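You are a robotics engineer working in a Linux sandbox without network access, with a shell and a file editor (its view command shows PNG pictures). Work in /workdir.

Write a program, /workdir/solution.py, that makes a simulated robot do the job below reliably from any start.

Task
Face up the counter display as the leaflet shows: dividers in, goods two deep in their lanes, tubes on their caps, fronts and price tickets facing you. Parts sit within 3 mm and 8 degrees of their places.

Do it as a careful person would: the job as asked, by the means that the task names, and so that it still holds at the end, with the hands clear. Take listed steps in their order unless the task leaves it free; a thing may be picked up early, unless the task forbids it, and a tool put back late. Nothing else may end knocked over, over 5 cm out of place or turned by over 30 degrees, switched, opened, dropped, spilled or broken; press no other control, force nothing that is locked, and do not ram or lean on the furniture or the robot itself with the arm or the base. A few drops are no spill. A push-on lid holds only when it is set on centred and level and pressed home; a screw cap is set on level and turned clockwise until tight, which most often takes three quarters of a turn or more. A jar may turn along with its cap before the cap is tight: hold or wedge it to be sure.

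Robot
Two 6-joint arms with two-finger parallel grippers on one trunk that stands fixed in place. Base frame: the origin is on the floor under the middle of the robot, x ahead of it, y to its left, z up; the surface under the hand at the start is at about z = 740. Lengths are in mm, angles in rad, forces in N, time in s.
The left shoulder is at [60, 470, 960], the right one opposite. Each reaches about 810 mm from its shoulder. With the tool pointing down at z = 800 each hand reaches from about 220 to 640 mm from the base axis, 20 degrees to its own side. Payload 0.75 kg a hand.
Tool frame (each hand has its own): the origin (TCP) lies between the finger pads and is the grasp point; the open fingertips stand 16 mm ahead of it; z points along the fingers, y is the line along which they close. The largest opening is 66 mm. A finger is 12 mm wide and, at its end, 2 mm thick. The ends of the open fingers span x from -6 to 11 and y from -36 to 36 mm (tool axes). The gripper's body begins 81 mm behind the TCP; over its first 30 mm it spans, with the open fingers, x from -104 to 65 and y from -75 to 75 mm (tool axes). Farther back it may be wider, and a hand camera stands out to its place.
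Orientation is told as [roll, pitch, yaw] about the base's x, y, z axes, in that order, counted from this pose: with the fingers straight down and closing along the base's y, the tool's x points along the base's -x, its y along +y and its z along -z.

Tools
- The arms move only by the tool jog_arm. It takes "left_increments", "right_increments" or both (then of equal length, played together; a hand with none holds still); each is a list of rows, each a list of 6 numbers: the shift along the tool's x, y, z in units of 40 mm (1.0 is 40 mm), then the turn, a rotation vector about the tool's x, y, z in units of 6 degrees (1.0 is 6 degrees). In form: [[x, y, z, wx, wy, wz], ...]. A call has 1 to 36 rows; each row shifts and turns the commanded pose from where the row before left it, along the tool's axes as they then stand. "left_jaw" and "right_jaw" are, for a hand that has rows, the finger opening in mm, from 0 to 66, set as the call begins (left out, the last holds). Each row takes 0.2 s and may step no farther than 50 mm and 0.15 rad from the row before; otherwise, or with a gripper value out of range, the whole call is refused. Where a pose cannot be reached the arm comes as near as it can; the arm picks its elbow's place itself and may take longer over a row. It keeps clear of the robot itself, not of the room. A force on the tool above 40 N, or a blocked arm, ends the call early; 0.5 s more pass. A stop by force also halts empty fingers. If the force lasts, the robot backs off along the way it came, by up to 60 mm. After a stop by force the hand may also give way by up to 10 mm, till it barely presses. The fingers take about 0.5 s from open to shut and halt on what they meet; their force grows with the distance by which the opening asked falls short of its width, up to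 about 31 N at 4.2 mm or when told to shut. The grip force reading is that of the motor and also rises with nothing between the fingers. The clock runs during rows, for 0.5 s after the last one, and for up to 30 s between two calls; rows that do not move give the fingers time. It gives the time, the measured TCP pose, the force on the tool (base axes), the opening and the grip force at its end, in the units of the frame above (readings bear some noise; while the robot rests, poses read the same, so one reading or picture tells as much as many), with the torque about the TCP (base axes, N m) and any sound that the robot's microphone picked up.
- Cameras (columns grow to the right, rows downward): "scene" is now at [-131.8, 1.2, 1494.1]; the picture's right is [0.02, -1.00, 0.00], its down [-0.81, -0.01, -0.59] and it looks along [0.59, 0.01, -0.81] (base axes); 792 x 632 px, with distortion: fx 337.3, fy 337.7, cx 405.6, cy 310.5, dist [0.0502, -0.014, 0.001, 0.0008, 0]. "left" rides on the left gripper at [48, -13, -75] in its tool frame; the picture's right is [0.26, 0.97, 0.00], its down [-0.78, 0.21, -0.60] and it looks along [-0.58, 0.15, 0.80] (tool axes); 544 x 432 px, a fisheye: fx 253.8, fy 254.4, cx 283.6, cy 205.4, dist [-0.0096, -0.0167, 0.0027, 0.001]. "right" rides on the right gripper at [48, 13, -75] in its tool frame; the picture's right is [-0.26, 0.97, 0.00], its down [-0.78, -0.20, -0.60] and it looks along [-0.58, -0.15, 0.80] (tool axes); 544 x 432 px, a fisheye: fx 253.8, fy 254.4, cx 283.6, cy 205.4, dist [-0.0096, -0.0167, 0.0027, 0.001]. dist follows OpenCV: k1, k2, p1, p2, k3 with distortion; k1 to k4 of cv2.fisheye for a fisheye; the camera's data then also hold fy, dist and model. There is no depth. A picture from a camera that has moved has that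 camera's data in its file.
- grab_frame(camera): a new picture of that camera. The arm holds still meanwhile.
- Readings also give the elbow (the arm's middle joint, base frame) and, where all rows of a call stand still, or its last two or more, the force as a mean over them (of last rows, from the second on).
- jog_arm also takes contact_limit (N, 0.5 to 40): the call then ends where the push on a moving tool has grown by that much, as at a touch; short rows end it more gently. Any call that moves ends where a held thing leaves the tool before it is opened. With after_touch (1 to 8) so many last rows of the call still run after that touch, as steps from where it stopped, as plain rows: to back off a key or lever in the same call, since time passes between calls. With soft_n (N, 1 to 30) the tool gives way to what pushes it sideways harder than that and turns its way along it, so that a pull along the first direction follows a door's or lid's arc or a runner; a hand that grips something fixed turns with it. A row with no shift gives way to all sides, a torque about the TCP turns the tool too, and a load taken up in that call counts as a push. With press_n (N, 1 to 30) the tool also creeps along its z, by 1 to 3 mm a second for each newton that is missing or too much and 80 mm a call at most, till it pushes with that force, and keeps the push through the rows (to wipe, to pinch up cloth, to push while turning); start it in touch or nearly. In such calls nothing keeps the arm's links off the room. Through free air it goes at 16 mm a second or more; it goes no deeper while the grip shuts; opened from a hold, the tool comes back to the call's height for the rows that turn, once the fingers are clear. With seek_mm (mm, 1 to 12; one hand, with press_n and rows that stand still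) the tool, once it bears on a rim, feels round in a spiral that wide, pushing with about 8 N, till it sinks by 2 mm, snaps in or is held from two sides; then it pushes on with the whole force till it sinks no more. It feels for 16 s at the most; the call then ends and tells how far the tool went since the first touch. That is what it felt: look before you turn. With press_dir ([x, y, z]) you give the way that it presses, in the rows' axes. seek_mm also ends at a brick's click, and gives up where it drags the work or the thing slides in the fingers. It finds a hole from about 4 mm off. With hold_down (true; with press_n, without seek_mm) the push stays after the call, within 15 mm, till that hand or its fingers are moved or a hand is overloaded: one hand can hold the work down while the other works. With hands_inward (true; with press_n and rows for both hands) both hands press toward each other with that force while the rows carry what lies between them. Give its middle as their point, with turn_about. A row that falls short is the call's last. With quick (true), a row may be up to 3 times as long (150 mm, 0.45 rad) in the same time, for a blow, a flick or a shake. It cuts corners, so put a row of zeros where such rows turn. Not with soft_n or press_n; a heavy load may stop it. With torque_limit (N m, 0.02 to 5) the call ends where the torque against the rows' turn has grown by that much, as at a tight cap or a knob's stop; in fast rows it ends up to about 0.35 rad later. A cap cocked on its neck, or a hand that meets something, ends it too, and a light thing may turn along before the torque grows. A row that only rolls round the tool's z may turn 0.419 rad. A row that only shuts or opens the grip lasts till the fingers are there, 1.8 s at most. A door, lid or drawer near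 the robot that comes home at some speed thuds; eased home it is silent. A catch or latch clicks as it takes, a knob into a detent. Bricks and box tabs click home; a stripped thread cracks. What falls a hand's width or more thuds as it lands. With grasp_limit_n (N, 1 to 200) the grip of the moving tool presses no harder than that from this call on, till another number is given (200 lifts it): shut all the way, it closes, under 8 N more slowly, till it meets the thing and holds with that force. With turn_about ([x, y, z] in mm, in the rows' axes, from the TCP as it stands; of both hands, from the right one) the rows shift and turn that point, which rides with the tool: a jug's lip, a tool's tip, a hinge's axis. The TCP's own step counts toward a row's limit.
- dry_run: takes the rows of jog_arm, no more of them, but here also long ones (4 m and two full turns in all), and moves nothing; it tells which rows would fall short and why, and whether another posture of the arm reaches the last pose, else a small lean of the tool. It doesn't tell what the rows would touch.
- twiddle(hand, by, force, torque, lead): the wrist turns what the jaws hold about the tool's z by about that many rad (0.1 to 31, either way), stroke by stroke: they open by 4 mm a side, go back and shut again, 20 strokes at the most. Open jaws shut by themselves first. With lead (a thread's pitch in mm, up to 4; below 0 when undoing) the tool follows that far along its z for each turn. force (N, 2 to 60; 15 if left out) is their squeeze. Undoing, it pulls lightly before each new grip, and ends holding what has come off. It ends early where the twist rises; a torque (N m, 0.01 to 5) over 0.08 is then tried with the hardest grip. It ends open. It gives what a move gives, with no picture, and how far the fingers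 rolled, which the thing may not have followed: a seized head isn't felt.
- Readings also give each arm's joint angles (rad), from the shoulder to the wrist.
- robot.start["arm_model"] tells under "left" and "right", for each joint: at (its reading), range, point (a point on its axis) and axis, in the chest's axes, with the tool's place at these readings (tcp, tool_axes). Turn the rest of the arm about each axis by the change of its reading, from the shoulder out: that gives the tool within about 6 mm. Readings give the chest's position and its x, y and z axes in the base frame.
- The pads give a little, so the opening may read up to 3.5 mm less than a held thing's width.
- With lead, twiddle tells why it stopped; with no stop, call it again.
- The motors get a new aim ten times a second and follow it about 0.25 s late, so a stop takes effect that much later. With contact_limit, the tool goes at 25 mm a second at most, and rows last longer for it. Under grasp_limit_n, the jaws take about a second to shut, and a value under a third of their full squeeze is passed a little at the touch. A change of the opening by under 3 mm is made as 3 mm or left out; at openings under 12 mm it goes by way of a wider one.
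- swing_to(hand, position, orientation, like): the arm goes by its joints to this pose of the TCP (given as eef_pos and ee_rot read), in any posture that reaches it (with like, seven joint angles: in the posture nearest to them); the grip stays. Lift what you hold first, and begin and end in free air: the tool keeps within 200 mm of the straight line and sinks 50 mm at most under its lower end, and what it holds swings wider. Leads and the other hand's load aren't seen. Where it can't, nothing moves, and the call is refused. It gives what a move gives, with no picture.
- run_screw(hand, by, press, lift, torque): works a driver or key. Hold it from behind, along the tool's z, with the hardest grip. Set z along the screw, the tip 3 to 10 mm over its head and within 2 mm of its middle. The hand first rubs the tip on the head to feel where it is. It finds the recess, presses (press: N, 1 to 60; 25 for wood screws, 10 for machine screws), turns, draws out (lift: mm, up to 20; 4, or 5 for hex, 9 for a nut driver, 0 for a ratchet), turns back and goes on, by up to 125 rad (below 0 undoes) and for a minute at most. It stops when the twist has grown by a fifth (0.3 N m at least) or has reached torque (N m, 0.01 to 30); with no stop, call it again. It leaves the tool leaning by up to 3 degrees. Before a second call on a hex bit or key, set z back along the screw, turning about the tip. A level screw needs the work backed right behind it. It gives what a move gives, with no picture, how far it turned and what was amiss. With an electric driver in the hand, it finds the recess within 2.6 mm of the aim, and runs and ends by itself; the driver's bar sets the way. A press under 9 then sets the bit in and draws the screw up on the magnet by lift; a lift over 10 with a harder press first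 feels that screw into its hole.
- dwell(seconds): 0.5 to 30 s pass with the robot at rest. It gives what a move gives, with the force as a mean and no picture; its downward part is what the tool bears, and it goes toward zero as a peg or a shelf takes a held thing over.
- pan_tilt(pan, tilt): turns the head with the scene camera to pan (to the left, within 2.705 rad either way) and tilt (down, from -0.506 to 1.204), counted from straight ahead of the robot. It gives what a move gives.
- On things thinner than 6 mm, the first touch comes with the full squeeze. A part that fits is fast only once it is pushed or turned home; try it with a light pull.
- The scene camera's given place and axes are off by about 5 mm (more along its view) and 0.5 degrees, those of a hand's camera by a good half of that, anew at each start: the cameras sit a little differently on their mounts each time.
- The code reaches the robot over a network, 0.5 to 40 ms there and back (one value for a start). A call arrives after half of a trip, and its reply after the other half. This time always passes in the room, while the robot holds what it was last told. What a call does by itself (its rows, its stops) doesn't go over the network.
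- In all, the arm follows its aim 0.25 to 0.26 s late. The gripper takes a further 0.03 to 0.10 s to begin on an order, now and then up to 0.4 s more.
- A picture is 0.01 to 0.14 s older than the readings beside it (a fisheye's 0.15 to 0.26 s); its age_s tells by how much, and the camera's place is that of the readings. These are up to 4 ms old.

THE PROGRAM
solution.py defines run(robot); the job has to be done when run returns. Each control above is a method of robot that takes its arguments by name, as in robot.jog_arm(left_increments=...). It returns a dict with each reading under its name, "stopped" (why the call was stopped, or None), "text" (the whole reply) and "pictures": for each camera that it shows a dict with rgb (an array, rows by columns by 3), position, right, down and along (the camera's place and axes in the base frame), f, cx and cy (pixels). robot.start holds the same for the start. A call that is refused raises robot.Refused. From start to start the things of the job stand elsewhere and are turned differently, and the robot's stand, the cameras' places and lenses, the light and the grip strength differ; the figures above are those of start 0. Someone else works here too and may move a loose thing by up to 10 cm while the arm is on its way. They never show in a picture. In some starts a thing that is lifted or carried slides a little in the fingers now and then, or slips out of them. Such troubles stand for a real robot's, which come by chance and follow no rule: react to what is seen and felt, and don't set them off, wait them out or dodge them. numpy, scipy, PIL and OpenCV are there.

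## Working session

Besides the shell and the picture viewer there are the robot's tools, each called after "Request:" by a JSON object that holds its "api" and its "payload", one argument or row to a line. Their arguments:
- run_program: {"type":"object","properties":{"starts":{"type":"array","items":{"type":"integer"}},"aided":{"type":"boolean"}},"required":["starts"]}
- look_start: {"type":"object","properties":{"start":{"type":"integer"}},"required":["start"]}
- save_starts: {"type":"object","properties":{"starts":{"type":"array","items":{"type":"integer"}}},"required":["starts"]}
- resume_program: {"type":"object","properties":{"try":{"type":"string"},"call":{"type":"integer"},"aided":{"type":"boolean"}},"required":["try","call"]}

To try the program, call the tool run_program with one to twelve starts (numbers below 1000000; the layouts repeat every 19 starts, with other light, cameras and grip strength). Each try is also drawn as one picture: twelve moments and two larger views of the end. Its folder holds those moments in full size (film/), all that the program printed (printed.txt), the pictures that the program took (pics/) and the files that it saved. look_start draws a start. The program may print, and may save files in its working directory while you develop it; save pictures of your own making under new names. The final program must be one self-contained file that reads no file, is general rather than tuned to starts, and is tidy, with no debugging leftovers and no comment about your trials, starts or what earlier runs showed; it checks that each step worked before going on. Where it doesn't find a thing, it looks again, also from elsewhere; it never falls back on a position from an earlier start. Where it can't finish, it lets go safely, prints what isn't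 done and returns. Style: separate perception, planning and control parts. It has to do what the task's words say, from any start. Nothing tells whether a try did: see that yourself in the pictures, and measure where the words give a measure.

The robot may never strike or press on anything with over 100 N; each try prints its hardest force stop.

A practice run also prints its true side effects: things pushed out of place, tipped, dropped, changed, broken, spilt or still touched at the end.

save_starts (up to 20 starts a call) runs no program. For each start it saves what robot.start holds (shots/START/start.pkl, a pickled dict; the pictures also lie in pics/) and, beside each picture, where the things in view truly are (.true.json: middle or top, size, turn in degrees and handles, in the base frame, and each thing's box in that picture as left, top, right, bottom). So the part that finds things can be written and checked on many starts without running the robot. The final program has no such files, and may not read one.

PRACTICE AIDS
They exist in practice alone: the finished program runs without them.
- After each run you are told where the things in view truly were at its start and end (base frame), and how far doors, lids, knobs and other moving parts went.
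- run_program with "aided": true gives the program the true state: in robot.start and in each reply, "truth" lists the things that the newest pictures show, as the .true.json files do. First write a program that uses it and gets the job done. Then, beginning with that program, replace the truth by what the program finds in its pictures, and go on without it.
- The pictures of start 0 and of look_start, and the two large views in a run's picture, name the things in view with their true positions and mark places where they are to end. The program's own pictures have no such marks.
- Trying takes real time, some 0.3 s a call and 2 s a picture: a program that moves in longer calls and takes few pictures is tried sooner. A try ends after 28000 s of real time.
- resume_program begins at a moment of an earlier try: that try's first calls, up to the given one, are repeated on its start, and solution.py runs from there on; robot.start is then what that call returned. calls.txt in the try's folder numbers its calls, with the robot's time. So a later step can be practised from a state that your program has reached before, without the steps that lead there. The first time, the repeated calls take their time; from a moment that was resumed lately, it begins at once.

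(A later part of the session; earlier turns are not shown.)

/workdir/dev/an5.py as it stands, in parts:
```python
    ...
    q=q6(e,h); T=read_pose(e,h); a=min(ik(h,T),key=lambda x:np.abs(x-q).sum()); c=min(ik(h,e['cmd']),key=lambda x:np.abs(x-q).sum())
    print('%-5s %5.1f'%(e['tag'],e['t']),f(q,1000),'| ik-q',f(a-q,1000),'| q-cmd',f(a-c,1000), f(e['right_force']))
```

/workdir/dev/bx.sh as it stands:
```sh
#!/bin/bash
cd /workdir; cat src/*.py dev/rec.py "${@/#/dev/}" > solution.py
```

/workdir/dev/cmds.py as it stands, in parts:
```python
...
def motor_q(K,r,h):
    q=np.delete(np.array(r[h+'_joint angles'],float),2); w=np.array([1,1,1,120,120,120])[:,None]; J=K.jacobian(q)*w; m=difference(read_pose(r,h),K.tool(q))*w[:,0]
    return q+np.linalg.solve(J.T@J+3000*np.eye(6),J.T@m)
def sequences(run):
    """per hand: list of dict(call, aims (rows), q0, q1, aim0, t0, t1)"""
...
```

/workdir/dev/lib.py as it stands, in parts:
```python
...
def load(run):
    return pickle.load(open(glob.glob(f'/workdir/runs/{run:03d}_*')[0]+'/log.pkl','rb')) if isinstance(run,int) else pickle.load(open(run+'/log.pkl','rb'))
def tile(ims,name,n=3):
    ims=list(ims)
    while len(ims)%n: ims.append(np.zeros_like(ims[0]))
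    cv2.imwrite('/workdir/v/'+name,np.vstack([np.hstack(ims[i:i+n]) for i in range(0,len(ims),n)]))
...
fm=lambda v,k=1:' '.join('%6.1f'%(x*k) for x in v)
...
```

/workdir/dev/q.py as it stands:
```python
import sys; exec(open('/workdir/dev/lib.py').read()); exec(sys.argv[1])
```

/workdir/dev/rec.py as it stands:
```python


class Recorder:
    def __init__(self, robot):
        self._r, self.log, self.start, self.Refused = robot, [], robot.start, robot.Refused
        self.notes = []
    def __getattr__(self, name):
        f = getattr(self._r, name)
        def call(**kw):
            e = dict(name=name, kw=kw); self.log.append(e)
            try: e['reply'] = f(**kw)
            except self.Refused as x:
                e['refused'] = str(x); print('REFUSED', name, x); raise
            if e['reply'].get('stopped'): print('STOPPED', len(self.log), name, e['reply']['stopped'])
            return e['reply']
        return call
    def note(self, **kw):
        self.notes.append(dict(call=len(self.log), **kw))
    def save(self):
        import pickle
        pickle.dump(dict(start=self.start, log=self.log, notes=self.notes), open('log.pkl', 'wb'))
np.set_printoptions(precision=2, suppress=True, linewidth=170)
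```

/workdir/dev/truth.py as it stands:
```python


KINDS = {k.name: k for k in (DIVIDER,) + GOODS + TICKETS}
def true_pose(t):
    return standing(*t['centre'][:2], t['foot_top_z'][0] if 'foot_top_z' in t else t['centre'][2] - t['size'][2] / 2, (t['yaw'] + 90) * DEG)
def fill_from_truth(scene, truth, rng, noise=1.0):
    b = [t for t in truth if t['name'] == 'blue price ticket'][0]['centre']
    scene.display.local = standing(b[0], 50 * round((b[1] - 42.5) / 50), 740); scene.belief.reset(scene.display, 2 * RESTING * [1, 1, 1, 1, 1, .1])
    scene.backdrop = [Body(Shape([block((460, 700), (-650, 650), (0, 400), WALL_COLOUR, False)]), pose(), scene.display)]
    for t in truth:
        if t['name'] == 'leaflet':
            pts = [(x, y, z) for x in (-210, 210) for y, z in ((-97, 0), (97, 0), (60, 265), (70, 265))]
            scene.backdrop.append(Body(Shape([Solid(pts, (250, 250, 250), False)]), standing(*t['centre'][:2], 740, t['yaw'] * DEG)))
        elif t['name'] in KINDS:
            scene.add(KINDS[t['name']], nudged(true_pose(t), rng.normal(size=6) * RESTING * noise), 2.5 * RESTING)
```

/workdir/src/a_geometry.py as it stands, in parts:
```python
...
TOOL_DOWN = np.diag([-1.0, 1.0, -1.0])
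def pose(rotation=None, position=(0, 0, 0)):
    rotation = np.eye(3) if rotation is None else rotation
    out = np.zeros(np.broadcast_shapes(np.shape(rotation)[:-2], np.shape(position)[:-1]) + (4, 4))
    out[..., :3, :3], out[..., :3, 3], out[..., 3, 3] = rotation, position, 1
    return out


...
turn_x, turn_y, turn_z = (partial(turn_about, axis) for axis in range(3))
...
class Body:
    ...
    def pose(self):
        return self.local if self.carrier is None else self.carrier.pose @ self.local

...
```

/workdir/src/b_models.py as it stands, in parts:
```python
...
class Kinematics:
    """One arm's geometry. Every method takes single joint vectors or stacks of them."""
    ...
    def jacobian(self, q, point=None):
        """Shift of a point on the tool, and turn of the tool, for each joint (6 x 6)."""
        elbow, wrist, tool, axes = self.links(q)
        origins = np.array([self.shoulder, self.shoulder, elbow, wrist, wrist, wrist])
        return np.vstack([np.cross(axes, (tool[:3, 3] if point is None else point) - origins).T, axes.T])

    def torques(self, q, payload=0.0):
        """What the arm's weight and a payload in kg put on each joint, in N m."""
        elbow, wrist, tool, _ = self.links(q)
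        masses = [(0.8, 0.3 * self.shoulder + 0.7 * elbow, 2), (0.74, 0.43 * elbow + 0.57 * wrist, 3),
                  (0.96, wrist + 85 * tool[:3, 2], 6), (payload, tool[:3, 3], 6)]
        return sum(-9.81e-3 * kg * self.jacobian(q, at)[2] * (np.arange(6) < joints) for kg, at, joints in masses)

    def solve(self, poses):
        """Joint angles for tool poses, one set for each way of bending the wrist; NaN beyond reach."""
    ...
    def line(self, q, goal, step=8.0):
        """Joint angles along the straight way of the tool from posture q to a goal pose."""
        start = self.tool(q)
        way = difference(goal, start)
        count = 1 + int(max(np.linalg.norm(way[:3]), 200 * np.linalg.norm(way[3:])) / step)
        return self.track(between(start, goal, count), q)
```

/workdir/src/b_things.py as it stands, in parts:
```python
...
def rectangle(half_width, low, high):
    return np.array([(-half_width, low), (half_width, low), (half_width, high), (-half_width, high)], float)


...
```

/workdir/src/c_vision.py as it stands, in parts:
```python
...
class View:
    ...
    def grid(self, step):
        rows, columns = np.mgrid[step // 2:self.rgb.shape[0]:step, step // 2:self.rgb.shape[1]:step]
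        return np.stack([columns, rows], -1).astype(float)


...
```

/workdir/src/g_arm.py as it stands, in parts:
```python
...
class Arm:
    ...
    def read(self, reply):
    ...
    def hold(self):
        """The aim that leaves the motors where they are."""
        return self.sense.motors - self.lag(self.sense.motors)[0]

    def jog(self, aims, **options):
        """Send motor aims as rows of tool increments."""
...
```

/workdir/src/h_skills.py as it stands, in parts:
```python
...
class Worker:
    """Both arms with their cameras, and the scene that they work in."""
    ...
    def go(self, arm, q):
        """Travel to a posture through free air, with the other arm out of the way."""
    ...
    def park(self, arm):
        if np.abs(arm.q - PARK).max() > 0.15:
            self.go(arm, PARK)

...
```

View /workdir/start0/pics/000_scene.png

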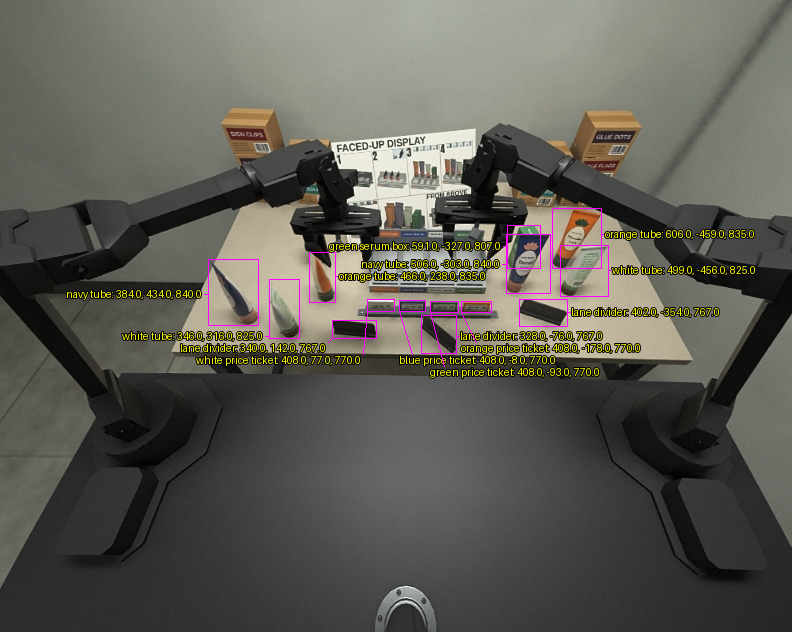

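```bash
cd /workdir; ls runs runs/007*; cat runs/007*/printed.txt | cut -c1-200; ls runs/007*/film
```

```text
runs:
002_start11
003_start7
004_start18
005_start0
006_start2
007_start2

runs/007_start2:
calls.txt
film
film.png
log.pkl
pics
printed.txt
solution.py
15 things
  #7 l d 5.1/2.0 [D87]  0.6s
  #9 l d 0.8/0.1 [D84]  0.6s
  #12 r d 6.4/4.3 [D83]  0.4s
  #14 r d 1.5/0.4 [D83]  0.4s
  #16 r d 3.3/0.5 [D88]  0.6s
#16 t=38 lane divider       [ 307. -415.] -> groove 3         ( 167  -80  180) r h 47 tilt  0 az    0 cost 1.3
  #19 r d 1.0/0.1 [D88 *ld89] err  -0.4  -1.3   0.5 yaw  -0.2 tilt 0/0.0 at -50.9 -265.4   0.0 0.2s
  #21 r d 0.6/0.1 [D94 *ld84] err  -0.4  -1.4   0.5 yaw  -0.1 tilt 0/0.0 at -50.9 -265.6   0.0 0.1s
  #26 r d 0.4/0.1 [D88 *ld90] err  -0.6  -1.7   1.4 yaw   0.4 tilt 0/0.6 at -52.3 -264.0  81.0 in hand   0.3   0.0  -0.7|  0.5   0.5   0.1 0.2s
  holds: gap 3.0 (width 3.8) grip 21.9
  #29 r d 1.5/0.1 [D90 *ld84] err   0.7  -0.6   1.3 yaw  -0.2 tilt 0/0.3 at 168.2 -79.9 109.8 in hand   0.2   0.0  -0.9|  0.6   0.8   0.2 0.4s
  #31 r d 0.3/0.0 [D82 *ld69] err   0.1  -0.4   0.9 yaw   0.0 tilt 1/0.1 at 165.8 -78.6  45.5 in hand   0.2   0.0  -1.1|  0.6   0.9   0.2 0.4s
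  #36 r d 1.0/0.2 [D78 *ld65] err   0.4   0.6   2.6 yaw   0.1 tilt 1/0.4 at 167.3 -78.5  36.2 in hand   0.2   0.0  -1.1|  0.6   1.0   0.2 0.3s
  #40 r d 0.6/0.1 [D77 *ld57] err  -0.0   0.4   1.4 yaw  -0.2 tilt 1/0.2 at 166.6 -79.8  32.9 in hand   0.1   0.0  -1.1|  0.6   1.2   0.3 0.4s
  #42 r d 0.2/0.1 [D79 *ld44] err   0.3   0.2   1.8 yaw   0.1 tilt 0/0.1 at 168.1 -80.0  21.3 in hand   0.1   0.1  -1.2|  0.6   1.2   0.2 0.4s
  #45 r d 0.1/0.1 [D91 *ld51] err  -0.8   2.0   0.6 yaw  -0.0 tilt 0/0.3 at 167.0 -78.1  20.1 0.4s
  placed: off 2.0 mm 0.3 deg
#45 t=84 lane divider       [400. -83.] -> groove 2         ( 167    0  180) r h 47 tilt 30 az  180 cost 1.8
  #48 r d 0.9/0.2 [D84 *ld91] err  -0.7  -0.1   0.5 yaw   0.1 tilt 0/0.0 at  42.9  66.9  -0.0 0.7s
  #50 r d 0.8/0.2 [D57 *ld89] err  -0.7   0.0   0.5 yaw   0.1 tilt 0/0.0 at  43.0  67.0  -0.0 0.4s
  #54 r d 1.0/0.2 [D83 *ld89] err  -0.2   0.5  -0.4 yaw   0.2 tilt 0/0.6 at  52.8  42.5  73.0 in hand  -0.5  -0.4  -0.0| -0.4  -0.1  -0.3 0.4s
  holds: gap 3.0 (width 3.8) grip 22.4
  #58 r d 1.0/0.2 [D91 *ld89] err   1.0   0.6   0.2 yaw   0.6 tilt 0/0.7 at 139.4   0.5  98.7 in hand  -0.5  -0.3   0.2| -0.2  -0.2  -0.3 0.6s
  #60 r d 1.1/0.2 [D89 *ld83 ot45] err   2.2  -1.1  -1.1 yaw  -0.0 tilt 1/0.1 at 167.9  -2.1  44.4 in hand  -0.5  -0.3   0.2| -0.2  -0.2  -0.4 0.5s
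  #63 r d 0.8/0.2 [D90 *ld68 ot41] err   0.6  -0.4  -1.2 yaw  -0.2 tilt 1/0.4 at 166.2   0.6  33.3 in hand  -0.5  -0.3   0.4| -0.2  -0.2  -0.4 0.5s
  #65 r d 0.4/0.1 [D90 *ld47 ot44] err   1.7  -0.4  -2.9 yaw   0.3 tilt 5/0.4 at 168.6   0.6  22.6 in hand  -0.5  -0.2   0.3| -0.2  -0.2  -0.3 0.5s
  #68 r d 1.3/0.2 [D91 *ld51] err   2.5  -2.1  -4.5 yaw   0.1 tilt 5/0.1 at 169.2  -1.4  20.0 0.6s
  placed: off 2.6 mm 0.1 deg
#68 t=27 lane divider       [436. 230.] -> spot             ( -65   64  -69) l h 47 tilt 20 az  180 cost 10.1
  #74 l d 2.3/0.5 [D69 *ld94 ot50] err   0.2   2.0   0.5 yaw   0.0 tilt 0/0.0 at  79.4 379.6  -0.1 0.2s
  #76 l d 0.7/0.2 [D65 *ld94 ot41] err   0.2   2.3   0.5 yaw  -0.0 tilt 0/0.0 at  79.3 379.9  -0.1 0.3s
  #80 l d 0.9/0.1 [D96 *ld91] err  -0.1   2.4   1.2 yaw  -0.0 tilt 0/0.4 at  71.8 397.3  76.6 in hand  -0.1   0.1  -0.0| -0.3   0.3  -0.0 0.3s
  holds: gap 3.0 (width 3.8) grip 21.9
  #83 l d 2.7/0.4 [D94 *ld90] err  -0.7   1.1   2.0 yaw   0.2 tilt 1/0.6 at -72.9  77.6  80.5 in hand  -0.2  -0.0  -0.2| -0.4   0.3   0.0 0.3s
  #85 l d 2.2/0.3 [D94 *ld91] err  -1.6   1.2   0.1 yaw   0.1 tilt 0/0.4 at -65.1  65.1  11.6 in hand  -0.1  -0.0  -0.3| -0.4   0.2   0.0 0.3s
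  #87 l d 1.3/0.2 [D95 *ld85] err  -0.7   0.6   1.3 yaw   0.1 tilt 0/0.1 at -64.0  63.4   4.8 in hand  -0.1  -0.0  -0.4| -0.5   0.2   0.1 0.3s
  #89 l d 0.2/0.0 [D95 *ld84] err  -1.1   0.9   1.6 yaw   0.1 tilt 0/0.3 at -64.4  62.5   1.2 in hand  -0.2   0.0  -0.4| -0.5   0.4   0.1 0.3s
  #92 l d 0.6/0.1 [D90 *ld95] err  -0.9   0.5   0.5 yaw   0.1 tilt 0/0.0 at -64.2  62.1   0.0 0.4s
#92 t=143 lane divider       [293. -88.] -> groove 1         ( 167   80  180) r h 47 tilt 30 az  180 cost 1.4
  #96 r d 1.3/0.4 [D80 *ld95 gpt36] err  -0.9   0.4   0.5 yaw   0.1 tilt 0/0.0 at -64.3  62.1   0.0 0.5s
  #98 r d 1.1/0.1 [D74 *ld91] err  -1.0   0.5   0.5 yaw   0.0 tilt 0/0.0 at -64.3  62.2   0.0 0.3s
  #104 r d 0.5/0.1 [D94 *ld97] err  -0.3   0.5   0.8 yaw   0.2 tilt 0/0.2 at -55.5  37.2  73.3 in hand  -1.1  -0.2   0.3| -0.0  -0.1  -0.1 0.4s
  holds: gap 3.0 (width 3.8) grip 21.9
  #108 r d 0.8/0.2 [D91 *ld93] err   0.5   0.4  -0.5 yaw   0.1 tilt 1/0.1 at 142.3  80.1 103.0 in hand  -1.2  -0.3   0.6| -0.1  -0.1  -0.2 0.5s
  #110 r d 0.4/0.1 [D89 *ld72 ot45] err   0.8   0.3  -1.0 yaw   0.4 tilt 1/0.2 at 167.6  79.1  44.5 in hand  -1.3  -0.3   0.7| -0.1  -0.1  -0.2 0.4s
  #115 r d 0.3/0.1 [D90 *ld63 ot42] err   0.6   0.5  -0.6 yaw   0.2 tilt 0/0.3 at 166.0  80.3  33.8 in hand  -1.2  -0.3   0.8| -0.1  -0.2  -0.2 0.4s
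  #117 r d 0.1/0.0 [D91 *ld46 ld47 ot42] err   1.8   0.6  -1.6 yaw   0.1 tilt 5/0.7 at 169.8  80.4  22.9 in hand  -1.2  -0.2   0.7| -0.1  -0.2  -0.1 0.4s
  #120 r d 0.5/0.1 [D91 *ld47] err   2.6  -1.2  -4.6 yaw   0.0 tilt 5/1.0 at 170.2  78.9  19.9 0.5s
  placed: off 3.4 mm 1.0 deg
#120 t=237 green serum box    [ 465. -404.] -> back of lane 4   ( 194 -120    0) r h116 tilt 25 az  360 cost 1.1
  #123 r d 1.8/0.3 [D84 ld41 ld25 ld35 wt46 *gsb92] err   0.9  -1.0   0.5 yaw   0.3 tilt 0/0.0 at 108.3 -254.4   0.0 0.7s
  #125 r d 0.4/0.1 [D87 ld49 ld31 ld35 wt46 *gsb93] err   1.0  -1.0   0.5 yaw   0.2 tilt 0/0.0 at 108.4 -254.4   0.0 0.7s
  #132 r d 0.8/0.2 [D82 ld45 ld24 ld39 wt46 *gsb92] err   0.8  -1.9   0.6 yaw   0.3 tilt 0/0.8 at  86.6 -249.0  74.1 in hand   0.4  -0.3  -0.1| -0.6   0.1  -0.4 0.7s
  holds: gap 48.8 (width 50.0) grip 21.8
  #135 r d 1.1/0.2 [D78 ld35 *gsb87] err   1.5  -0.4   0.7 yaw   0.1 tilt 1/0.5 at 176.5 -117.6 135.2 in hand   0.3  -0.3  -0.0| -0.7  -0.1  -0.5 0.7s
  #137 r d 0.5/0.2 [D80 ld44 *gsb62] err   0.7  -1.4   0.0 yaw  -0.1 tilt 0/0.2 at 194.9 -122.0  44.5 in hand   0.3  -0.4   0.0| -0.8  -0.3  -0.6 0.9s
  #140 r d 0.3/0.0 [D82 ld48 ld29 *gsb69] err   0.8  -0.7  -0.7 yaw   0.0 tilt 1/0.1 at 194.1 -120.1  33.8 in hand   0.3  -0.3  -0.0| -0.8  -0.4  -0.6 1.4s
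  #142 r d 0.1/0.1 [D82 ld39 *gsb81] err   1.4  -1.2  -0.7 yaw   0.4 tilt 1/0.2 at 196.0 -119.8  29.7 in hand   0.5  -0.2  -0.0| -0.9  -0.6  -0.6 0.9s
  #145 r d 0.2/0.0 [D84 ld33 ld48 *gsb79] err   1.5  -0.9   0.5 yaw   0.4 tilt 0/0.0 at 195.9 -118.2  30.0 1.1s
  placed: off 2.3 mm 0.4 deg
#145 t=281 navy tube          [ 588. -346.] -> back of lane 2   ( 194   40    0) r h194 tilt 50 az   90 cost 1.5
  #149 r d 1.1/0.3 [D77 ld40 ld21 *nt70] err   2.2  -1.7  -0.0 yaw   0.1 tilt 0/0.0 at 230.6 -196.0  -0.1 0.7s
  #151 r d 0.6/0.1 [D72 ld41 ld23 *nt76 wt14] err   2.3  -1.7  -0.0 yaw   0.1 tilt 0/0.0 at 230.6 -196.1  -0.1 0.6s
TROUBLE the fingers did not close on the navy tube
00_0s.png
01_17s.png
02_41s.png
03_59s.png
04_79s.png
05_96s.png
06_127s.png
07_150s.png
08_180s.png
09_219s.png
10_262s.png
11_305s.png
```

```bash
cd /workdir; cat dev/cmds.py dev/lag2.py; head -60 v/truth.txt
```

```text
exec(open('/workdir/dev/lib.py').read())
def motor_q(K,r,h):
    q=np.delete(np.array(r[h+'_joint angles'],float),2); w=np.array([1,1,1,120,120,120])[:,None]; J=K.jacobian(q)*w; m=difference(read_pose(r,h),K.tool(q))*w[:,0]
    return q+np.linalg.solve(J.T@J+3000*np.eye(6),J.T@m)
def sequences(run):
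    """per hand: list of dict(call, aims (rows), q0, q1, aim0, t0, t1)"""
    L=load(run); out={h:[] for h in SIDES}; K={h:Kinematics(h) for h in SIDES}; aim={h:None for h in SIDES}; last=L['start']
    for i,e in enumerate(L['log'],1):
        r=e.get('reply')
        if r is None or 't' not in r: continue
        kw=e['kw']
        if e['name']=='swing_to':
            h=kw['hand']; aim[h]=np.delete(np.array(kw['like']),2); out[h].append(dict(call=i,swing=True,aims=aim[h][None],q0=motor_q(K[h],last,h),q1=motor_q(K[h],r,h),t0=last['t'],t1=r['t']))
        elif e['name']=='jog_arm':
            for h in SIDES:
                if h+'_increments' in kw and aim[h] is not None:
                    A=[]; a0=aim[h]
                    for row in np.array(kw[h+'_increments']):
                        o=K[h].solve(K[h].tool(aim[h])@pose(turn(row[3:]*6*DEG),row[:3]*40)); aim[h]=o[np.argmin(np.abs(o-aim[h]).max(1))]; A.append(aim[h])
                    out[h].append(dict(call=i,swing=False,aim0=a0,aims=np.array(A),q0=motor_q(K[h],last,h),q1=motor_q(K[h],r,h),t0=last['t'],t1=r['t'],gap=r[h+'_finger_gap'],grip=r[h+'_grasp_force'],stopped=r['stopped']))
        last=r
    return out
exec(open('cmds.py').read())
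from scipy.optimize import least_squares
import sys
for h in ('right',):
    K=Kinematics(h); S=[s for r in map(int,sys.argv[1:]) for s in sequences(r)[h] if not s['swing'] and not s['stopped']]
    N=40*4; dt=.05
    U=np.zeros((len(S),N+12,6)); T=np.zeros_like(U); act=np.zeros((len(S),N+12)); idle=np.zeros(len(S))
    for i,s in enumerate(S):
        A=np.vstack([s['aim0'],s['aims']]); n=len(A)-1; t=np.arange(int(round((n*.2+.5)/dt)))*dt+dt
        u=np.stack([np.interp(t-.2,np.arange(n+1)*.2,A[:,j]) for j in range(6)],1); tq=np.array([K.torques(a) for a in A])
        U[i,:len(t)]=u; U[i,len(t):]=u[-1]; T[i]=tq[-1]; T[i,:len(t)]=np.stack([np.interp(t-.2,np.arange(n+1)*.2,tq[:,j]) for j in range(6)],1); act[i,:len(t)]=1; idle[i]=min(s['t1']-s['t0']-n*.2-.5,8)
    q0=np.array([s['q0'] for s in S]); q1=np.array([s['q1'] for s in S]); a0=np.array([s['aim0'] for s in S]); small=np.array([len(s['aims'])<=6 for s in S]); held=np.array([s['grip']>5 for s in S])
    for j in range(6):
        def sim(p):
            q=q0[:,j].copy(); mid=(p[0]+p[1]*T[:,:,j]+p[6]*held[:,None])*1e-3; play=np.abs(p[2]+p[3]*np.abs(T[:,:,j]))*1e-3
            q+=np.clip(a0[:,j]+mid[:,0]-q,-play[:,0],play[:,0])*(1-np.exp(-idle*abs(p[4])))
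            for k in range(N+12):
                e=U[:,k,j]+mid[:,k]-q; c=np.clip(e,-play[:,k],play[:,k]); q+=act[:,k]*((e-c)*(1-np.exp(-dt/abs(p[5])))+c*dt*abs(p[4]))
            return (q-q1[:,j])*1e3
        p0=np.array([0,SAG_PER_TORQUE[j]*1e3,PLAY[j]*1e3,PLAY_PER_TORQUE[j]*1e3,.05,.05,0])
        r=least_squares(lambda p:np.r_[sim(p),.1*(p-p0)],p0,loss='soft_l1',f_scale=2); e=sim(r.x)
        print(h,j,np.round(r.x,3),'rms small %.2f big %.2f; median %.2f %.2f'%(e[small].std(),e[~small].std(),np.median(abs(e[small])),np.median(abs(e[~small]))))
        if j in (1,2): print('   ',[(s['call'],round(x,1)) for s,x,m in zip(S,e.tolist(),small) if m and abs(x)>2.5])
--- 0
   blue price ticket [408.0, -8.0, 770.0] [70.0, 5.0, 52.0] -90.0 0 
   green price ticket [408.0, -93.0, 770.0] [70.0, 5.0, 52.0] -90.0 0 
   green serum box [591.0, -327.0, 807.0] [50.0, 44.0, 135.0] -168.0 0 
   green serum box [612.0, 288.0, 807.0] [50.0, 44.0, 135.0] 22.0 0 
   lane divider [328.0, -76.0, 767.0] [16.0, 110.0, 55.0] 135.0 0 
   lane divider [340.0, 142.0, 767.0] [16.0, 110.0, 55.0] -6.0 0 
   lane divider [402.0, -354.0, 767.0] [16.0, 110.0, 55.0] -23.0 0 
   navy tube [384.0, 434.0, 840.0] [70.0, 47.0, 200.0] -134.0 0 
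   navy tube [506.0, -303.0, 840.0] [70.0, 47.0, 200.0] -92.0 0 
   orange price ticket [408.0, -178.0, 770.0] [70.0, 5.0, 52.0] -90.0 0 
   orange tube [466.0, 238.0, 835.0] [67.0, 47.0, 190.0] 28.0 0 
   orange tube [606.0, -459.0, 835.0] [67.0, 47.0, 190.0] -111.0 0 
   white price ticket [408.0, 77.0, 770.0] [70.0, 5.0, 52.0] -90.0 0 
   white tube [346.0, 316.0, 825.0] [66.0, 47.0, 170.0] -166.0 0 
   white tube [499.0, -456.0, 825.0] [66.0, 47.0, 170.0] 97.0 0 
--- 1
   blue price ticket [408.0, 43.0, 770.0] [70.0, 5.0, 52.0] -90.0 0 
   green price ticket [408.0, -42.0, 770.0] [70.0, 5.0, 52.0] -90.0 0 
   green serum box [350.0, 395.0, 807.0] [50.0, 44.0, 135.0] 176.0 0 
   green serum box [681.0, -467.0, 807.0] [50.0, 44.0, 135.0] 57.0 0 
   lane divider [330.0, 83.0, 767.0] [16.0, 110.0, 55.0] 26.0 0 
   lane divider [346.0, -231.0, 767.0] [16.0, 110.0, 55.0] 100.0 0 
   lane divider [450.0, -35.0, 767.0] [16.0, 110.0, 55.0] 174.0 0 
   navy tube [447.0, 462.0, 840.0] [70.0, 47.0, 200.0] 155.0 0 
   navy tube [520.0, -287.0, 840.0] [70.0, 47.0, 200.0] -144.0 0 
   orange price ticket [408.0, -127.0, 770.0] [70.0, 5.0, 52.0] -90.0 0 
   orange tube [614.0, 401.0, 835.0] [67.0, 47.0, 190.0] 157.0 0 
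   orange tube [713.0, -161.0, 835.0] [67.0, 47.0, 190.0] 104.0 0 
   white price ticket [408.0, 128.0, 770.0] [70.0, 5.0, 52.0] -90.0 0 
   white tube [337.0, -67.0, 825.0] [66.0, 47.0, 170.0] -136.0 0 
   white tube [432.0, 263.0, 825.0] [66.0, 47.0, 170.0] -160.0 0 
--- 2
   blue price ticket [358.0, -107.0, 770.0] [70.0, 5.0, 52.0] -90.0 0 
   green price ticket [358.0, -192.0, 770.0] [70.0, 5.0, 52.0] -90.0 0 
   green serum box [465.0, -403.0, 807.0] [50.0, 44.0, 135.0] -104.0 0 
   green serum box [671.0, 195.0, 807.0] [50.0, 44.0, 135.0] -48.0 0 
   lane divider [307.0, -414.0, 767.0] [16.0, 110.0, 55.0] 69.0 0 
   lane divider [401.0, -83.0, 767.0] [16.0, 110.0, 55.0] -160.0 0 
   lane divider [436.0, 228.0, 767.0] [16.0, 110.0, 55.0] -149.0 0 
   navy tube [311.0, 129.0, 840.0] [70.0, 47.0, 200.0] -23.0 0 
   navy tube [586.0, -344.0, 840.0] [70.0, 47.0, 200.0] -131.0 0 
   orange price ticket [358.0, -277.0, 770.0] [70.0, 5.0, 52.0] -90.0 0 
   orange tube [423.0, -591.0, 835.0] [67.0, 47.0, 190.0] 34.0 0 
   orange tube [488.0, 102.0, 835.0] [67.0, 47.0, 190.0] -68.0 0 
   white price ticket [358.0, -22.0, 770.0] [70.0, 5.0, 52.0] -90.0 0 
   white tube [413.0, 346.0, 825.0] [66.0, 47.0, 170.0] 69.0 0 
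   white tube [551.0, -432.0, 825.0] [66.0, 47.0, 170.0] -8.0 0 
--- 3
   blue price ticket [358.0, 143.0, 770.0] [70.0, 5.0, 52.0] -90.0 0 
   green price ticket [358.0, 58.0, 770.0] [70.0, 5.0, 52.0] -90.0 0 
   green serum box [426.0, -256.0, 807.0] [50.0, 44.0, 135.0] -117.0 0 
   green serum box [451.0, 503.0, 807.0] [50.0, 44.0, 135.0] -103.0 0 
   lane divider [300.0, 331.0, 767.0] [16.0, 110.0, 55.0] 133.0 0 
   lane divider [327.0, -159.0, 767.0] [16.0, 110.0, 55.0] 15.0 0 
   lane divider [398.0, 132.0, 767.0] [16.0, 110.0, 55.0] 0.0 0 
   navy tube [402.0, 321.0, 840.0] [70.0, 47.0, 200.0] -87.0 0 
   navy tube [546.0, -304.0, 840.0] [70.0, 47.0, 200.0] 123.0 0 
   orange price ticket [358.0, -27.0, 770.0] [70.0, 5.0, 52.0] -90.0 0 
   orange tube [289.0, 432.0, 835.0] [67.0, 47.0, 190.0] -45.0 0 
```

View /workdir/runs/007_start2/film.png

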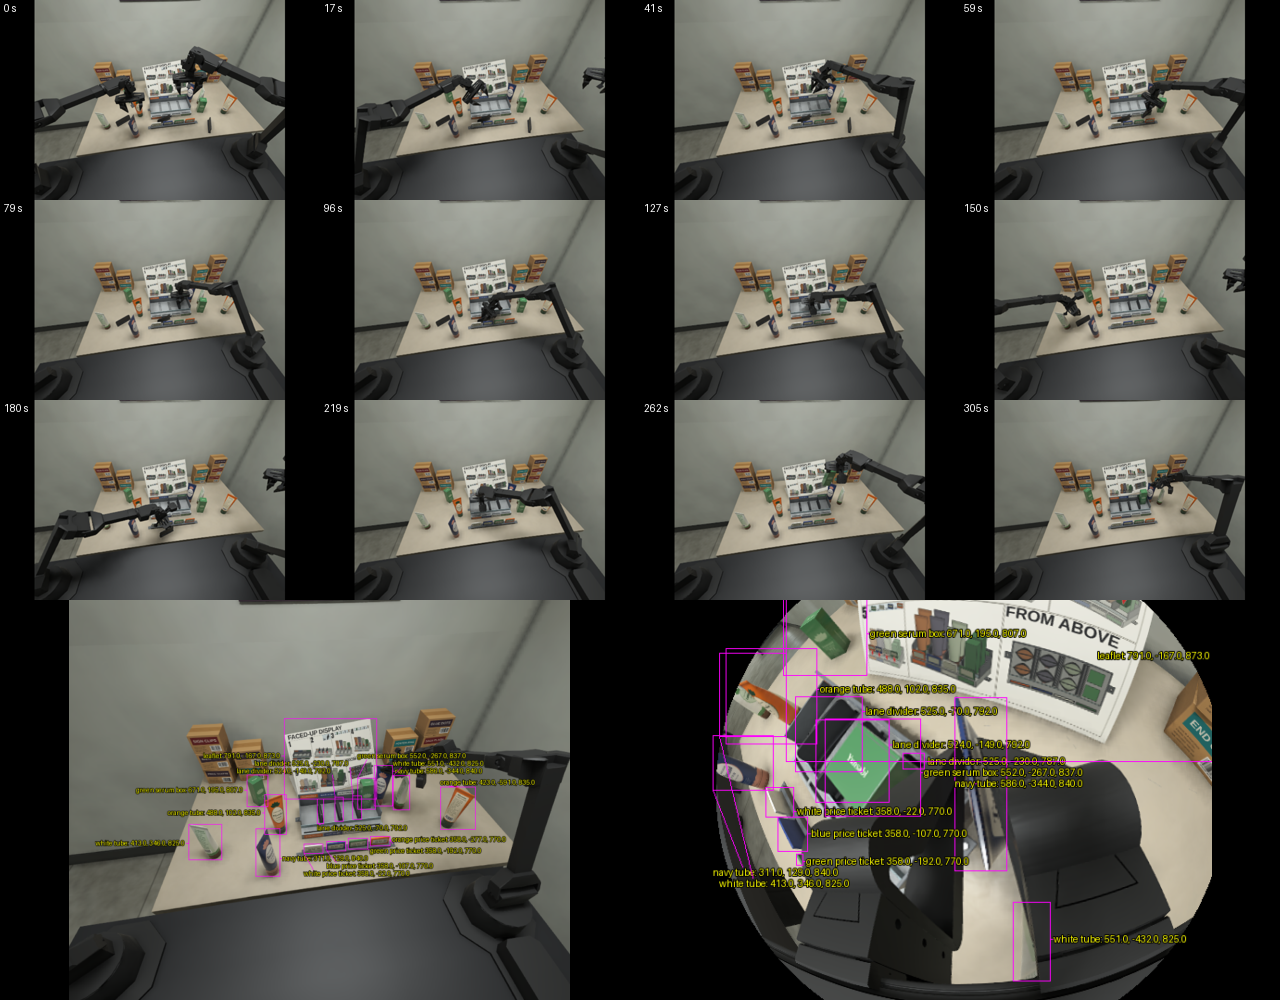

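```bash
cd /workdir/dev; OMP_NUM_THREADS=1 python q.py "calls(7,16,68)"
```

```text
16 pic
17 jog_a r 4 28.0 pos  457.2 -159.0 1011.4 rot    8.8   26.8  -65.6 F   -0.4   -0.6   -0.6 gap 28.1 0.1  
18 jog_a r 14  pos  306.5 -415.3  876.3 rot    1.3    1.3  -19.1 F    0.3   -0.7    0.2 gap 28.1 0.1  
19 pic
20 jog_a r 10  pos  308.1 -413.6  821.4 rot    1.1    0.9  -19.5 F    3.8    1.4   -0.2 gap 28.1 0.0  
21 pic
22 jog_a r 8  pos  308.5 -417.2  786.5 rot    0.8    0.8  -19.7 F   -0.4   -1.1    0.2 gap 28.1 0.1  
23 jog_a r 4  pos  308.5 -415.2  787.0 rot    0.9    0.6  -19.9 F    0.5    0.6   -0.2 gap 28.1 0.1  
24 jog_a r 4 0.0 pos  308.3 -415.0  786.9 rot    1.0    0.7  -19.9 F    2.2    0.9   -0.5 gap 3.0 22.0  
25 jog_a r 14  pos  306.1 -412.2  866.2 rot    1.5    1.1  -19.5 F    2.0    0.5   -0.1 gap 3.0 21.9  
26 pic
27 jog_a r 10  pos  360.8 -248.7  905.4 rot    2.1   10.4  -50.6 F   -1.1   -0.7   -1.7 gap 3.0 21.7  
28 jog_a r 13  pos  525.7 -231.2  896.1 rot    2.4    0.7    3.0 F   -1.7   -1.1   -2.0 gap 3.0 21.9  
29 pic
30 jog_a r 12  pos  523.6 -230.5  831.7 rot    2.5    0.4    2.8 F   -5.5   -2.1   -1.3 gap 3.0 21.5  
31 pic
32 jog_a r 5  pos  525.1 -233.1  819.0 rot    2.3    0.3    2.8 F    0.2   -0.5   -1.1 gap 3.0 22.0  
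33 jog_a r 4  pos  526.5 -229.5  823.3 rot    2.6    0.1    2.9 F    2.4    1.7   -0.8 gap 3.0 21.8  
34 jog_a r 4  pos  525.3 -233.2  819.2 rot    2.5    0.3    2.5 F   -1.9   -2.0   -1.2 gap 3.0 22.1  
35 jog_a r 4  pos  524.4 -231.0  821.6 rot    2.6   -0.1    2.8 F    5.1    2.3   -0.4 gap 3.0 21.7  
36 pic
37 jog_a r 4  pos  524.6 -234.0  819.3 rot    2.5    0.3    2.8 F    0.8   -0.3   -0.1 gap 3.0 22.2  
38 jog_a r 4  pos  523.9 -232.5  818.5 rot    2.2    0.5    2.8 F   -4.9   -1.4   -0.8 gap 3.0 21.9  
39 jog_a r 4  pos  524.3 -231.8  818.9 rot    2.4    0.3    2.5 F   -0.7   -0.6   -2.0 gap 3.0 21.9  
40 pic
41 jog_a r 11  pos  525.8 -232.2  807.3 rot    2.4   -0.2    2.8 F    4.4    0.6    4.9 gap 3.0 22.3  
42 pic
43 jog_a r 4 28.0 pos  525.5 -231.0  807.5 rot    2.4   -0.3    2.8 F    1.0   -0.1   -1.4 gap 28.1 0.0  
44 jog_a r 15  pos  521.9 -231.6  897.0 rot    2.7   -0.1    3.5 F   -1.8   -0.5   -0.1 gap 28.1 0.0  
45 pic
46 jog_a r 4 28.0 pos  521.9 -231.3  897.3 rot    2.7   -0.1    3.5 F    2.3    0.9   -0.2 gap 28.1 0.0  
47 jog_a r 17  pos  418.6 -125.0  867.5 rot    1.9   32.0  -67.0 F   -0.3    0.2   -0.9 gap 28.1 0.1  
48 pic
49 jog_a r 10  pos  409.6 -101.5  821.6 rot    1.7   31.8  -66.9 F   -1.5   -0.2   -0.9 gap 28.1 0.0  
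50 pic
51 jog_a r 8  pos  403.3  -84.0  790.3 rot    1.5   31.5  -67.3 F   -2.2   -0.6   -1.0 gap 28.1 0.1  
52 jog_a r 4 0.0 pos  403.7  -84.1  790.6 rot    1.7   31.6  -67.1 F   -0.3    0.4   -0.3 gap 3.0 22.3  
53 jog_a r 14  pos  412.4 -108.2  863.7 rot    1.9   31.8  -66.9 F    2.7    1.1   -0.2 gap 3.0 22.4  
54 pic
55 jog_a r 9  pos  414.7 -203.1  996.3 rot    8.9   24.0  -49.1 F    0.3    0.9   -1.9 gap 3.0 21.8  
56 jog_a r 36  pos  492.7 -168.4  888.3 rot   -9.0   22.7  157.5 F   -0.5   -1.1    1.2 gap 3.0 22.0  
57 jog_a r 7  pos  496.8 -156.2  882.8 rot    0.7   27.8 -177.6 F   -1.7   -1.5   -2.6 gap 3.0 21.4  
58 pic
59 jog_a r 12  pos  525.0 -158.9  829.1 rot    0.2   28.5 -178.7 F   -3.4   -2.0   -1.6 gap 3.0 21.9  
60 pic
61 jog_a r 5  pos  525.2 -156.8  820.4 rot    0.4   28.8 -178.4 F    0.2    0.5   -0.9 gap 3.0 22.0  
62 jog_a r 4  pos  524.2 -156.4  818.7 rot    0.1   28.6 -178.9 F    1.8    1.2   -0.7 gap 3.0 21.7  
63 pic
64 jog_a r 11  pos  526.5 -156.8  808.0 rot    0.3   29.1 -178.4 F   -4.8   -4.0    1.6 gap 3.0 21.8  
65 pic
66 jog_a r 4 28.0 pos  527.0 -156.8  808.5 rot    0.2   29.2 -178.5 F   -0.7   -1.6   -0.1 gap 28.1 0.1  
67 jog_a r 15  pos  479.0 -156.7  884.3 rot    0.0   29.0 -178.3 F    0.4   -0.2    0.0 gap 28.1 0.1  
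68 pic
```

```bash
cd /workdir; cat > dev/e6.py <<'EOF'


def run(robot):
    robot = Recorder(robot)
    try:
        w = Worker(robot); sc = w.scene
        fill_from_truth(sc, robot.start['truth'], w.rng)
        for a in w.arms.values(): w.park(a)
        a = w.arms['right']
        for n, (p, tilt) in enumerate([((530, -150, 1030), 0.5), ((400, -350, 1030), 0.0)]):
            goal = pose(turn_y(-tilt) @ TOOL_DOWN, p)
            q = a.model.solve(goal)[0]; w.go(a, q)
            mid = a.hold(); robot.note(kind='stairs', n=n, q=a.sense.motors)
            steps = [1] * 12 + [-1] * 24 + [1] * 24 + [-1] * 12
            aim = mid.copy()
            for s in steps:
                aim = aim + s * np.array([2, 4, -4, 2, 2, 2]) * 1e-3
                a.jog([aim])
            robot.note(kind='stairs_end')
            # large steps with rest
            for k in range(3):
                aim = a.hold() + np.array([3, 15, -9, 3, 3, 3]) * 1e-3 * (-1) ** k
                a.jog([aim])
                for j in range(3): a.read(robot.dwell(seconds=2))
    except Trouble as e: print('TROUBLE', e)
    finally: robot.save()
EOF
dev/bx.sh truth.py spy.py e6.py
```

```text
(no output)
```

Request:
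{"api": "run_program", "payload": {
  "starts": [2],
  "aided": true
}}

```text
start 2: the program ran to its end; ended at 177 s after 174 calls; force stops 0; side effects: none; picture: runs/008_start2/film.png
truly, at the start (base frame, mm): lane divider middle [436.0, 228.0, 767.0], turned -149.0 degrees; lane divider middle [401.0, -83.0, 767.0], turned -160.0 degrees; lane divider middle [307.0, -414.0, 767.0], turned 69.0 degrees; orange tube middle [488.0, 102.0, 835.0], turned -68.0 degrees; orange tube middle [423.0, -591.0, 835.0], turned 34.0 degrees; orange price ticket middle [358.0, -277.0, 770.0], turned -90.0 degrees; navy tube middle [586.0, -344.0, 840.0], turned -131.0 degrees; navy tube middle [311.0, 129.0, 840.0], turned -23.0 degrees; blue price ticket middle [358.0, -107.0, 770.0], turned -90.0 degrees; white tube middle [413.0, 346.0, 825.0], turned 69.0 degrees; white tube middle [551.0, -432.0, 825.0], turned -8.0 degrees; white price ticket middle [358.0, -22.0, 770.0], turned -90.0 degrees; green serum box middle [465.0, -403.0, 807.0], turned -104.0 degrees; green serum box middle [671.0, 195.0, 807.0], turned -48.0 degrees; green price ticket middle [358.0, -192.0, 770.0], turned -90.0 degrees
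truly, at the end (base frame, mm): lane divider middle [436.0, 228.0, 767.0], turned -149.0 degrees; lane divider middle [401.0, -83.0, 767.0], turned -160.0 degrees; lane divider middle [307.0, -414.0, 767.0], turned 69.0 degrees; orange tube middle [488.0, 102.0, 835.0], turned -68.0 degrees; orange tube middle [423.0, -591.0, 835.0], turned 34.0 degrees; orange price ticket middle [358.0, -277.0, 770.0], turned -90.0 degrees; navy tube middle [586.0, -344.0, 840.0], turned -131.0 degrees; navy tube middle [311.0, 129.0, 840.0], turned -23.0 degrees; blue price ticket middle [358.0, -107.0, 770.0], turned -90.0 degrees; white tube middle [413.0, 346.0, 825.0], turned 69.0 degrees; white tube middle [551.0, -432.0, 825.0], turned -8.0 degrees; white price ticket middle [358.0, -22.0, 770.0], turned -90.0 degrees; green serum box middle [465.0, -403.0, 807.0], turned -104.0 degrees; green serum box middle [671.0, 195.0, 807.0], turned -48.0 degrees; green price ticket middle [358.0, -192.0, 770.0], turned -90.0 degrees
```

```bash
cd /workdir/dev; cat > st1.py <<'EOF'
exec(open('cmds.py').read())
import matplotlib; matplotlib.use('Agg'); import matplotlib.pyplot as P
L=load(8); S=sequences(8)['right']; K=Kinematics('right')
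marks=[n['call'] for n in L['notes']]
f,ax=P.subplots(4,6,figsize=(20,12))
for n in range(2):
    s=[x for x in S if marks[2*n]<x['call']<=marks[2*n+1]]
    A=np.array([x['aims'][-1] for x in s]); Q=np.array([x['q1'] for x in s]); q0=s[0]['q0']
    F=np.array([np.r_[L['log'][x['call']-1]['reply']['right_force'],np.array(L['log'][x['call']-1]['reply']['right_moment'])*1000] for x in s])
    tau=np.array([K.jacobian(q).T@ff/1000 for q,ff in zip(Q,F)])
    print(K.torques(q0))
    for j in range(6):
        ax[2*n,j].plot((A[:,j]-q0[j])*1e3,(Q[:,j]-q0[j])*1e3,'.-'); ax[2*n,j].grid()
        ax[2*n+1,j].plot((A[:,j]-Q[:,j])*1e3,tau[:,j],'.-'); ax[2*n+1,j].grid()
    for i in range(marks[2*n+1]+1,marks[2*n+1]+13):
        r=L['log'][i-1]['reply']; print(i,L['log'][i-1]['name'],r['t'],fm(motor_q(K,r,'right')-q0,1e3),fm(r['right_force']))
P.tight_layout(); P.savefig('/workdir/v/a.png',dpi=80)
EOF
python -c "import matplotlib" && OMP_NUM_THREADS=1 python st1.py
```

```text
Traceback (most recent call last):
  File "<string>", line 1, in <module>
    import matplotlib
ModuleNotFoundError: No module named 'matplotlib'
```

```bash
cd /workdir/dev; cat >> lib.py <<'EOF'
def plot(series,size=(320,260),title=''):
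    im=np.full((size[1],size[0],3),255,np.uint8); P=np.vstack([np.c_[x,y] for x,y in series]); lo,hi=P.min(0),P.max(0); sp=np.maximum(hi-lo,1e-6); lo=lo-.08*sp; sp=sp*1.16
    to=lambda p:np.rint(np.c_[(p[:,0]-lo[0])/sp[0]*size[0],size[1]-(p[:,1]-lo[1])/sp[1]*size[1]]).astype(np.int32)
    for k in (0,1):
        st=10**np.floor(np.log10(sp[k]/3)); st*=[1,2,5][int(np.searchsorted([2,5],sp[k]/3/st))]
        for v in np.arange(np.ceil(lo[k]/st),(lo[k]+sp[k])/st)*st:
            p=np.array([lo,lo+sp]); p[:,k]=v; a,b=to(p); cv2.line(im,tuple(a),tuple(b),(220,220,220)); cv2.putText(im,'%g'%round(v,4),(int(a[0])+1,int(a[1])-2),0,.35,(90,90,90))
    for (x,y),c in zip(series,[(200,0,0),(0,0,220),(0,150,0),(0,140,220),(160,0,160),(0,0,0)]*5):
        p=to(np.c_[x,y]); cv2.polylines(im,[p],False,c,1,cv2.LINE_AA)
        for q in p: cv2.circle(im,tuple(q),2,c,-1)
    cv2.putText(im,title,(60,14),0,.5,(0,0,0)); cv2.rectangle(im,(0,0),size,(0,0,0)); return im
EOF
cat > st1.py <<'EOF'
exec(open('cmds.py').read())
L=load(8); S=sequences(8)['right']; K=Kinematics('right')
marks=[n['call'] for n in L['notes']]; ims=[]
for n in range(2):
    s=[x for x in S if marks[2*n]<x['call']<=marks[2*n+1]]
    A=np.array([x['aims'][-1] for x in s]); Q=np.array([x['q1'] for x in s]); q0=s[0]['q0']
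    F=np.array([np.r_[L['log'][x['call']-1]['reply']['right_force'],np.array(L['log'][x['call']-1]['reply']['right_moment'])*1000] for x in s])
    tau=np.array([K.jacobian(q).T@ff/1000 for q,ff in zip(Q,F)])
    print(K.torques(q0))
    ims+=[plot([((A[:,j]-q0[j])*1e3,(Q[:,j]-q0[j])*1e3)],title='q(aim) %d'%j) for j in range(6)]
    ims+=[plot([((A[:,j]-Q[:,j])*1e3,tau[:,j])],title='tau(lag)') for j in range(6)]
    for i in range(marks[2*n+1]+1,marks[2*n+1]+13):
        r=L['log'][i-1]['reply']; print(i,L['log'][i-1]['name'],r['t'],fm(motor_q(K,r,'right')-q0,1e3),fm(r['right_force']))
tile(ims,'a.png',6)
EOF
OMP_NUM_THREADS=1 python st1.py
```

```text
[ 0.    8.64  4.36  0.25  0.28 -0.  ]
78 jog_arm 70.7    6.0   19.9   -9.9    4.3   11.6    2.4   -3.7   -3.5   -1.6
79 dwell 73.2    6.3   19.3   -9.4    4.4    9.8    2.6   -1.7   -2.6   -1.0
80 dwell 75.8    6.5   19.9  -10.6    4.2   10.2    2.6   -2.4   -1.5   -0.3
81 dwell 78.3    6.8   20.4  -11.4    4.2   10.5    2.8   -1.0   -1.0    0.3
82 jog_arm 79.1    5.6   20.4   -6.8    2.9   10.8    2.7    7.7    5.9    2.7
83 dwell 81.6    5.9   19.5   -2.2    0.1    8.5    1.6    5.8    5.5    1.4
84 dwell 84.2    6.1   18.1   -0.7   -0.4    8.0    2.0    6.3    4.4    0.2
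85 dwell 86.7    5.9   16.8   -0.0   -0.4    8.1    1.7    4.6    3.6    1.1
86 jog_arm 87.4    8.4   16.2    2.1    0.0    5.1    5.9    1.4    0.9    0.8
87 dwell 90.0    9.1   17.2    1.7   -0.7    6.4    6.8    0.9    0.4    1.3
88 dwell 92.5    9.0   17.4    3.1   -0.3    5.0    5.6   -0.1    0.2    1.0
89 dwell 95.0    9.1   17.6    3.8   -0.4    4.1    5.9    0.3   -0.1    0.7
[ 0.    5.45  4.04 -0.   -0.    0.  ]
163 jog_arm 153.1    4.1   13.2   -8.9    3.1    9.1    5.5   -4.0   -2.4   -2.9
164 dwell 155.6    4.3   14.5  -11.5    3.5   10.2    5.6   -5.0   -1.6   -2.2
165 dwell 158.2    3.9   15.1  -12.9    5.0   10.6    5.2   -2.6   -1.1   -1.6
166 dwell 160.7    3.9   15.5  -14.0    5.0   11.0    5.2   -2.2   -0.6   -1.6
167 jog_arm 161.5    3.8   15.0  -13.5    2.5   10.1    5.3    5.5    2.0    0.4
168 dwell 164.0    2.8   15.0  -13.5    3.2   11.5    6.1    4.6    1.7    1.2
169 dwell 166.6    2.6   13.8  -12.0    3.1   11.2    5.9    4.3    2.0    0.3
170 dwell 169.1    2.3   13.2  -11.7    3.1   11.9    5.7    2.7    1.4   -0.1
171 jog_arm 169.8    3.1   15.7  -15.3    3.8   14.0    6.2   -5.3   -2.4   -1.8
172 dwell 172.4    2.7   15.5  -17.0    5.0   14.2    5.8   -4.8   -1.3   -1.6
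173 dwell 174.9    3.4   16.3  -19.0    4.9   15.3    4.8   -3.0   -0.5   -1.4
174 dwell 177.4    3.4   16.9  -20.4    4.9   15.9    4.8   -3.3   -1.7   -0.6
```

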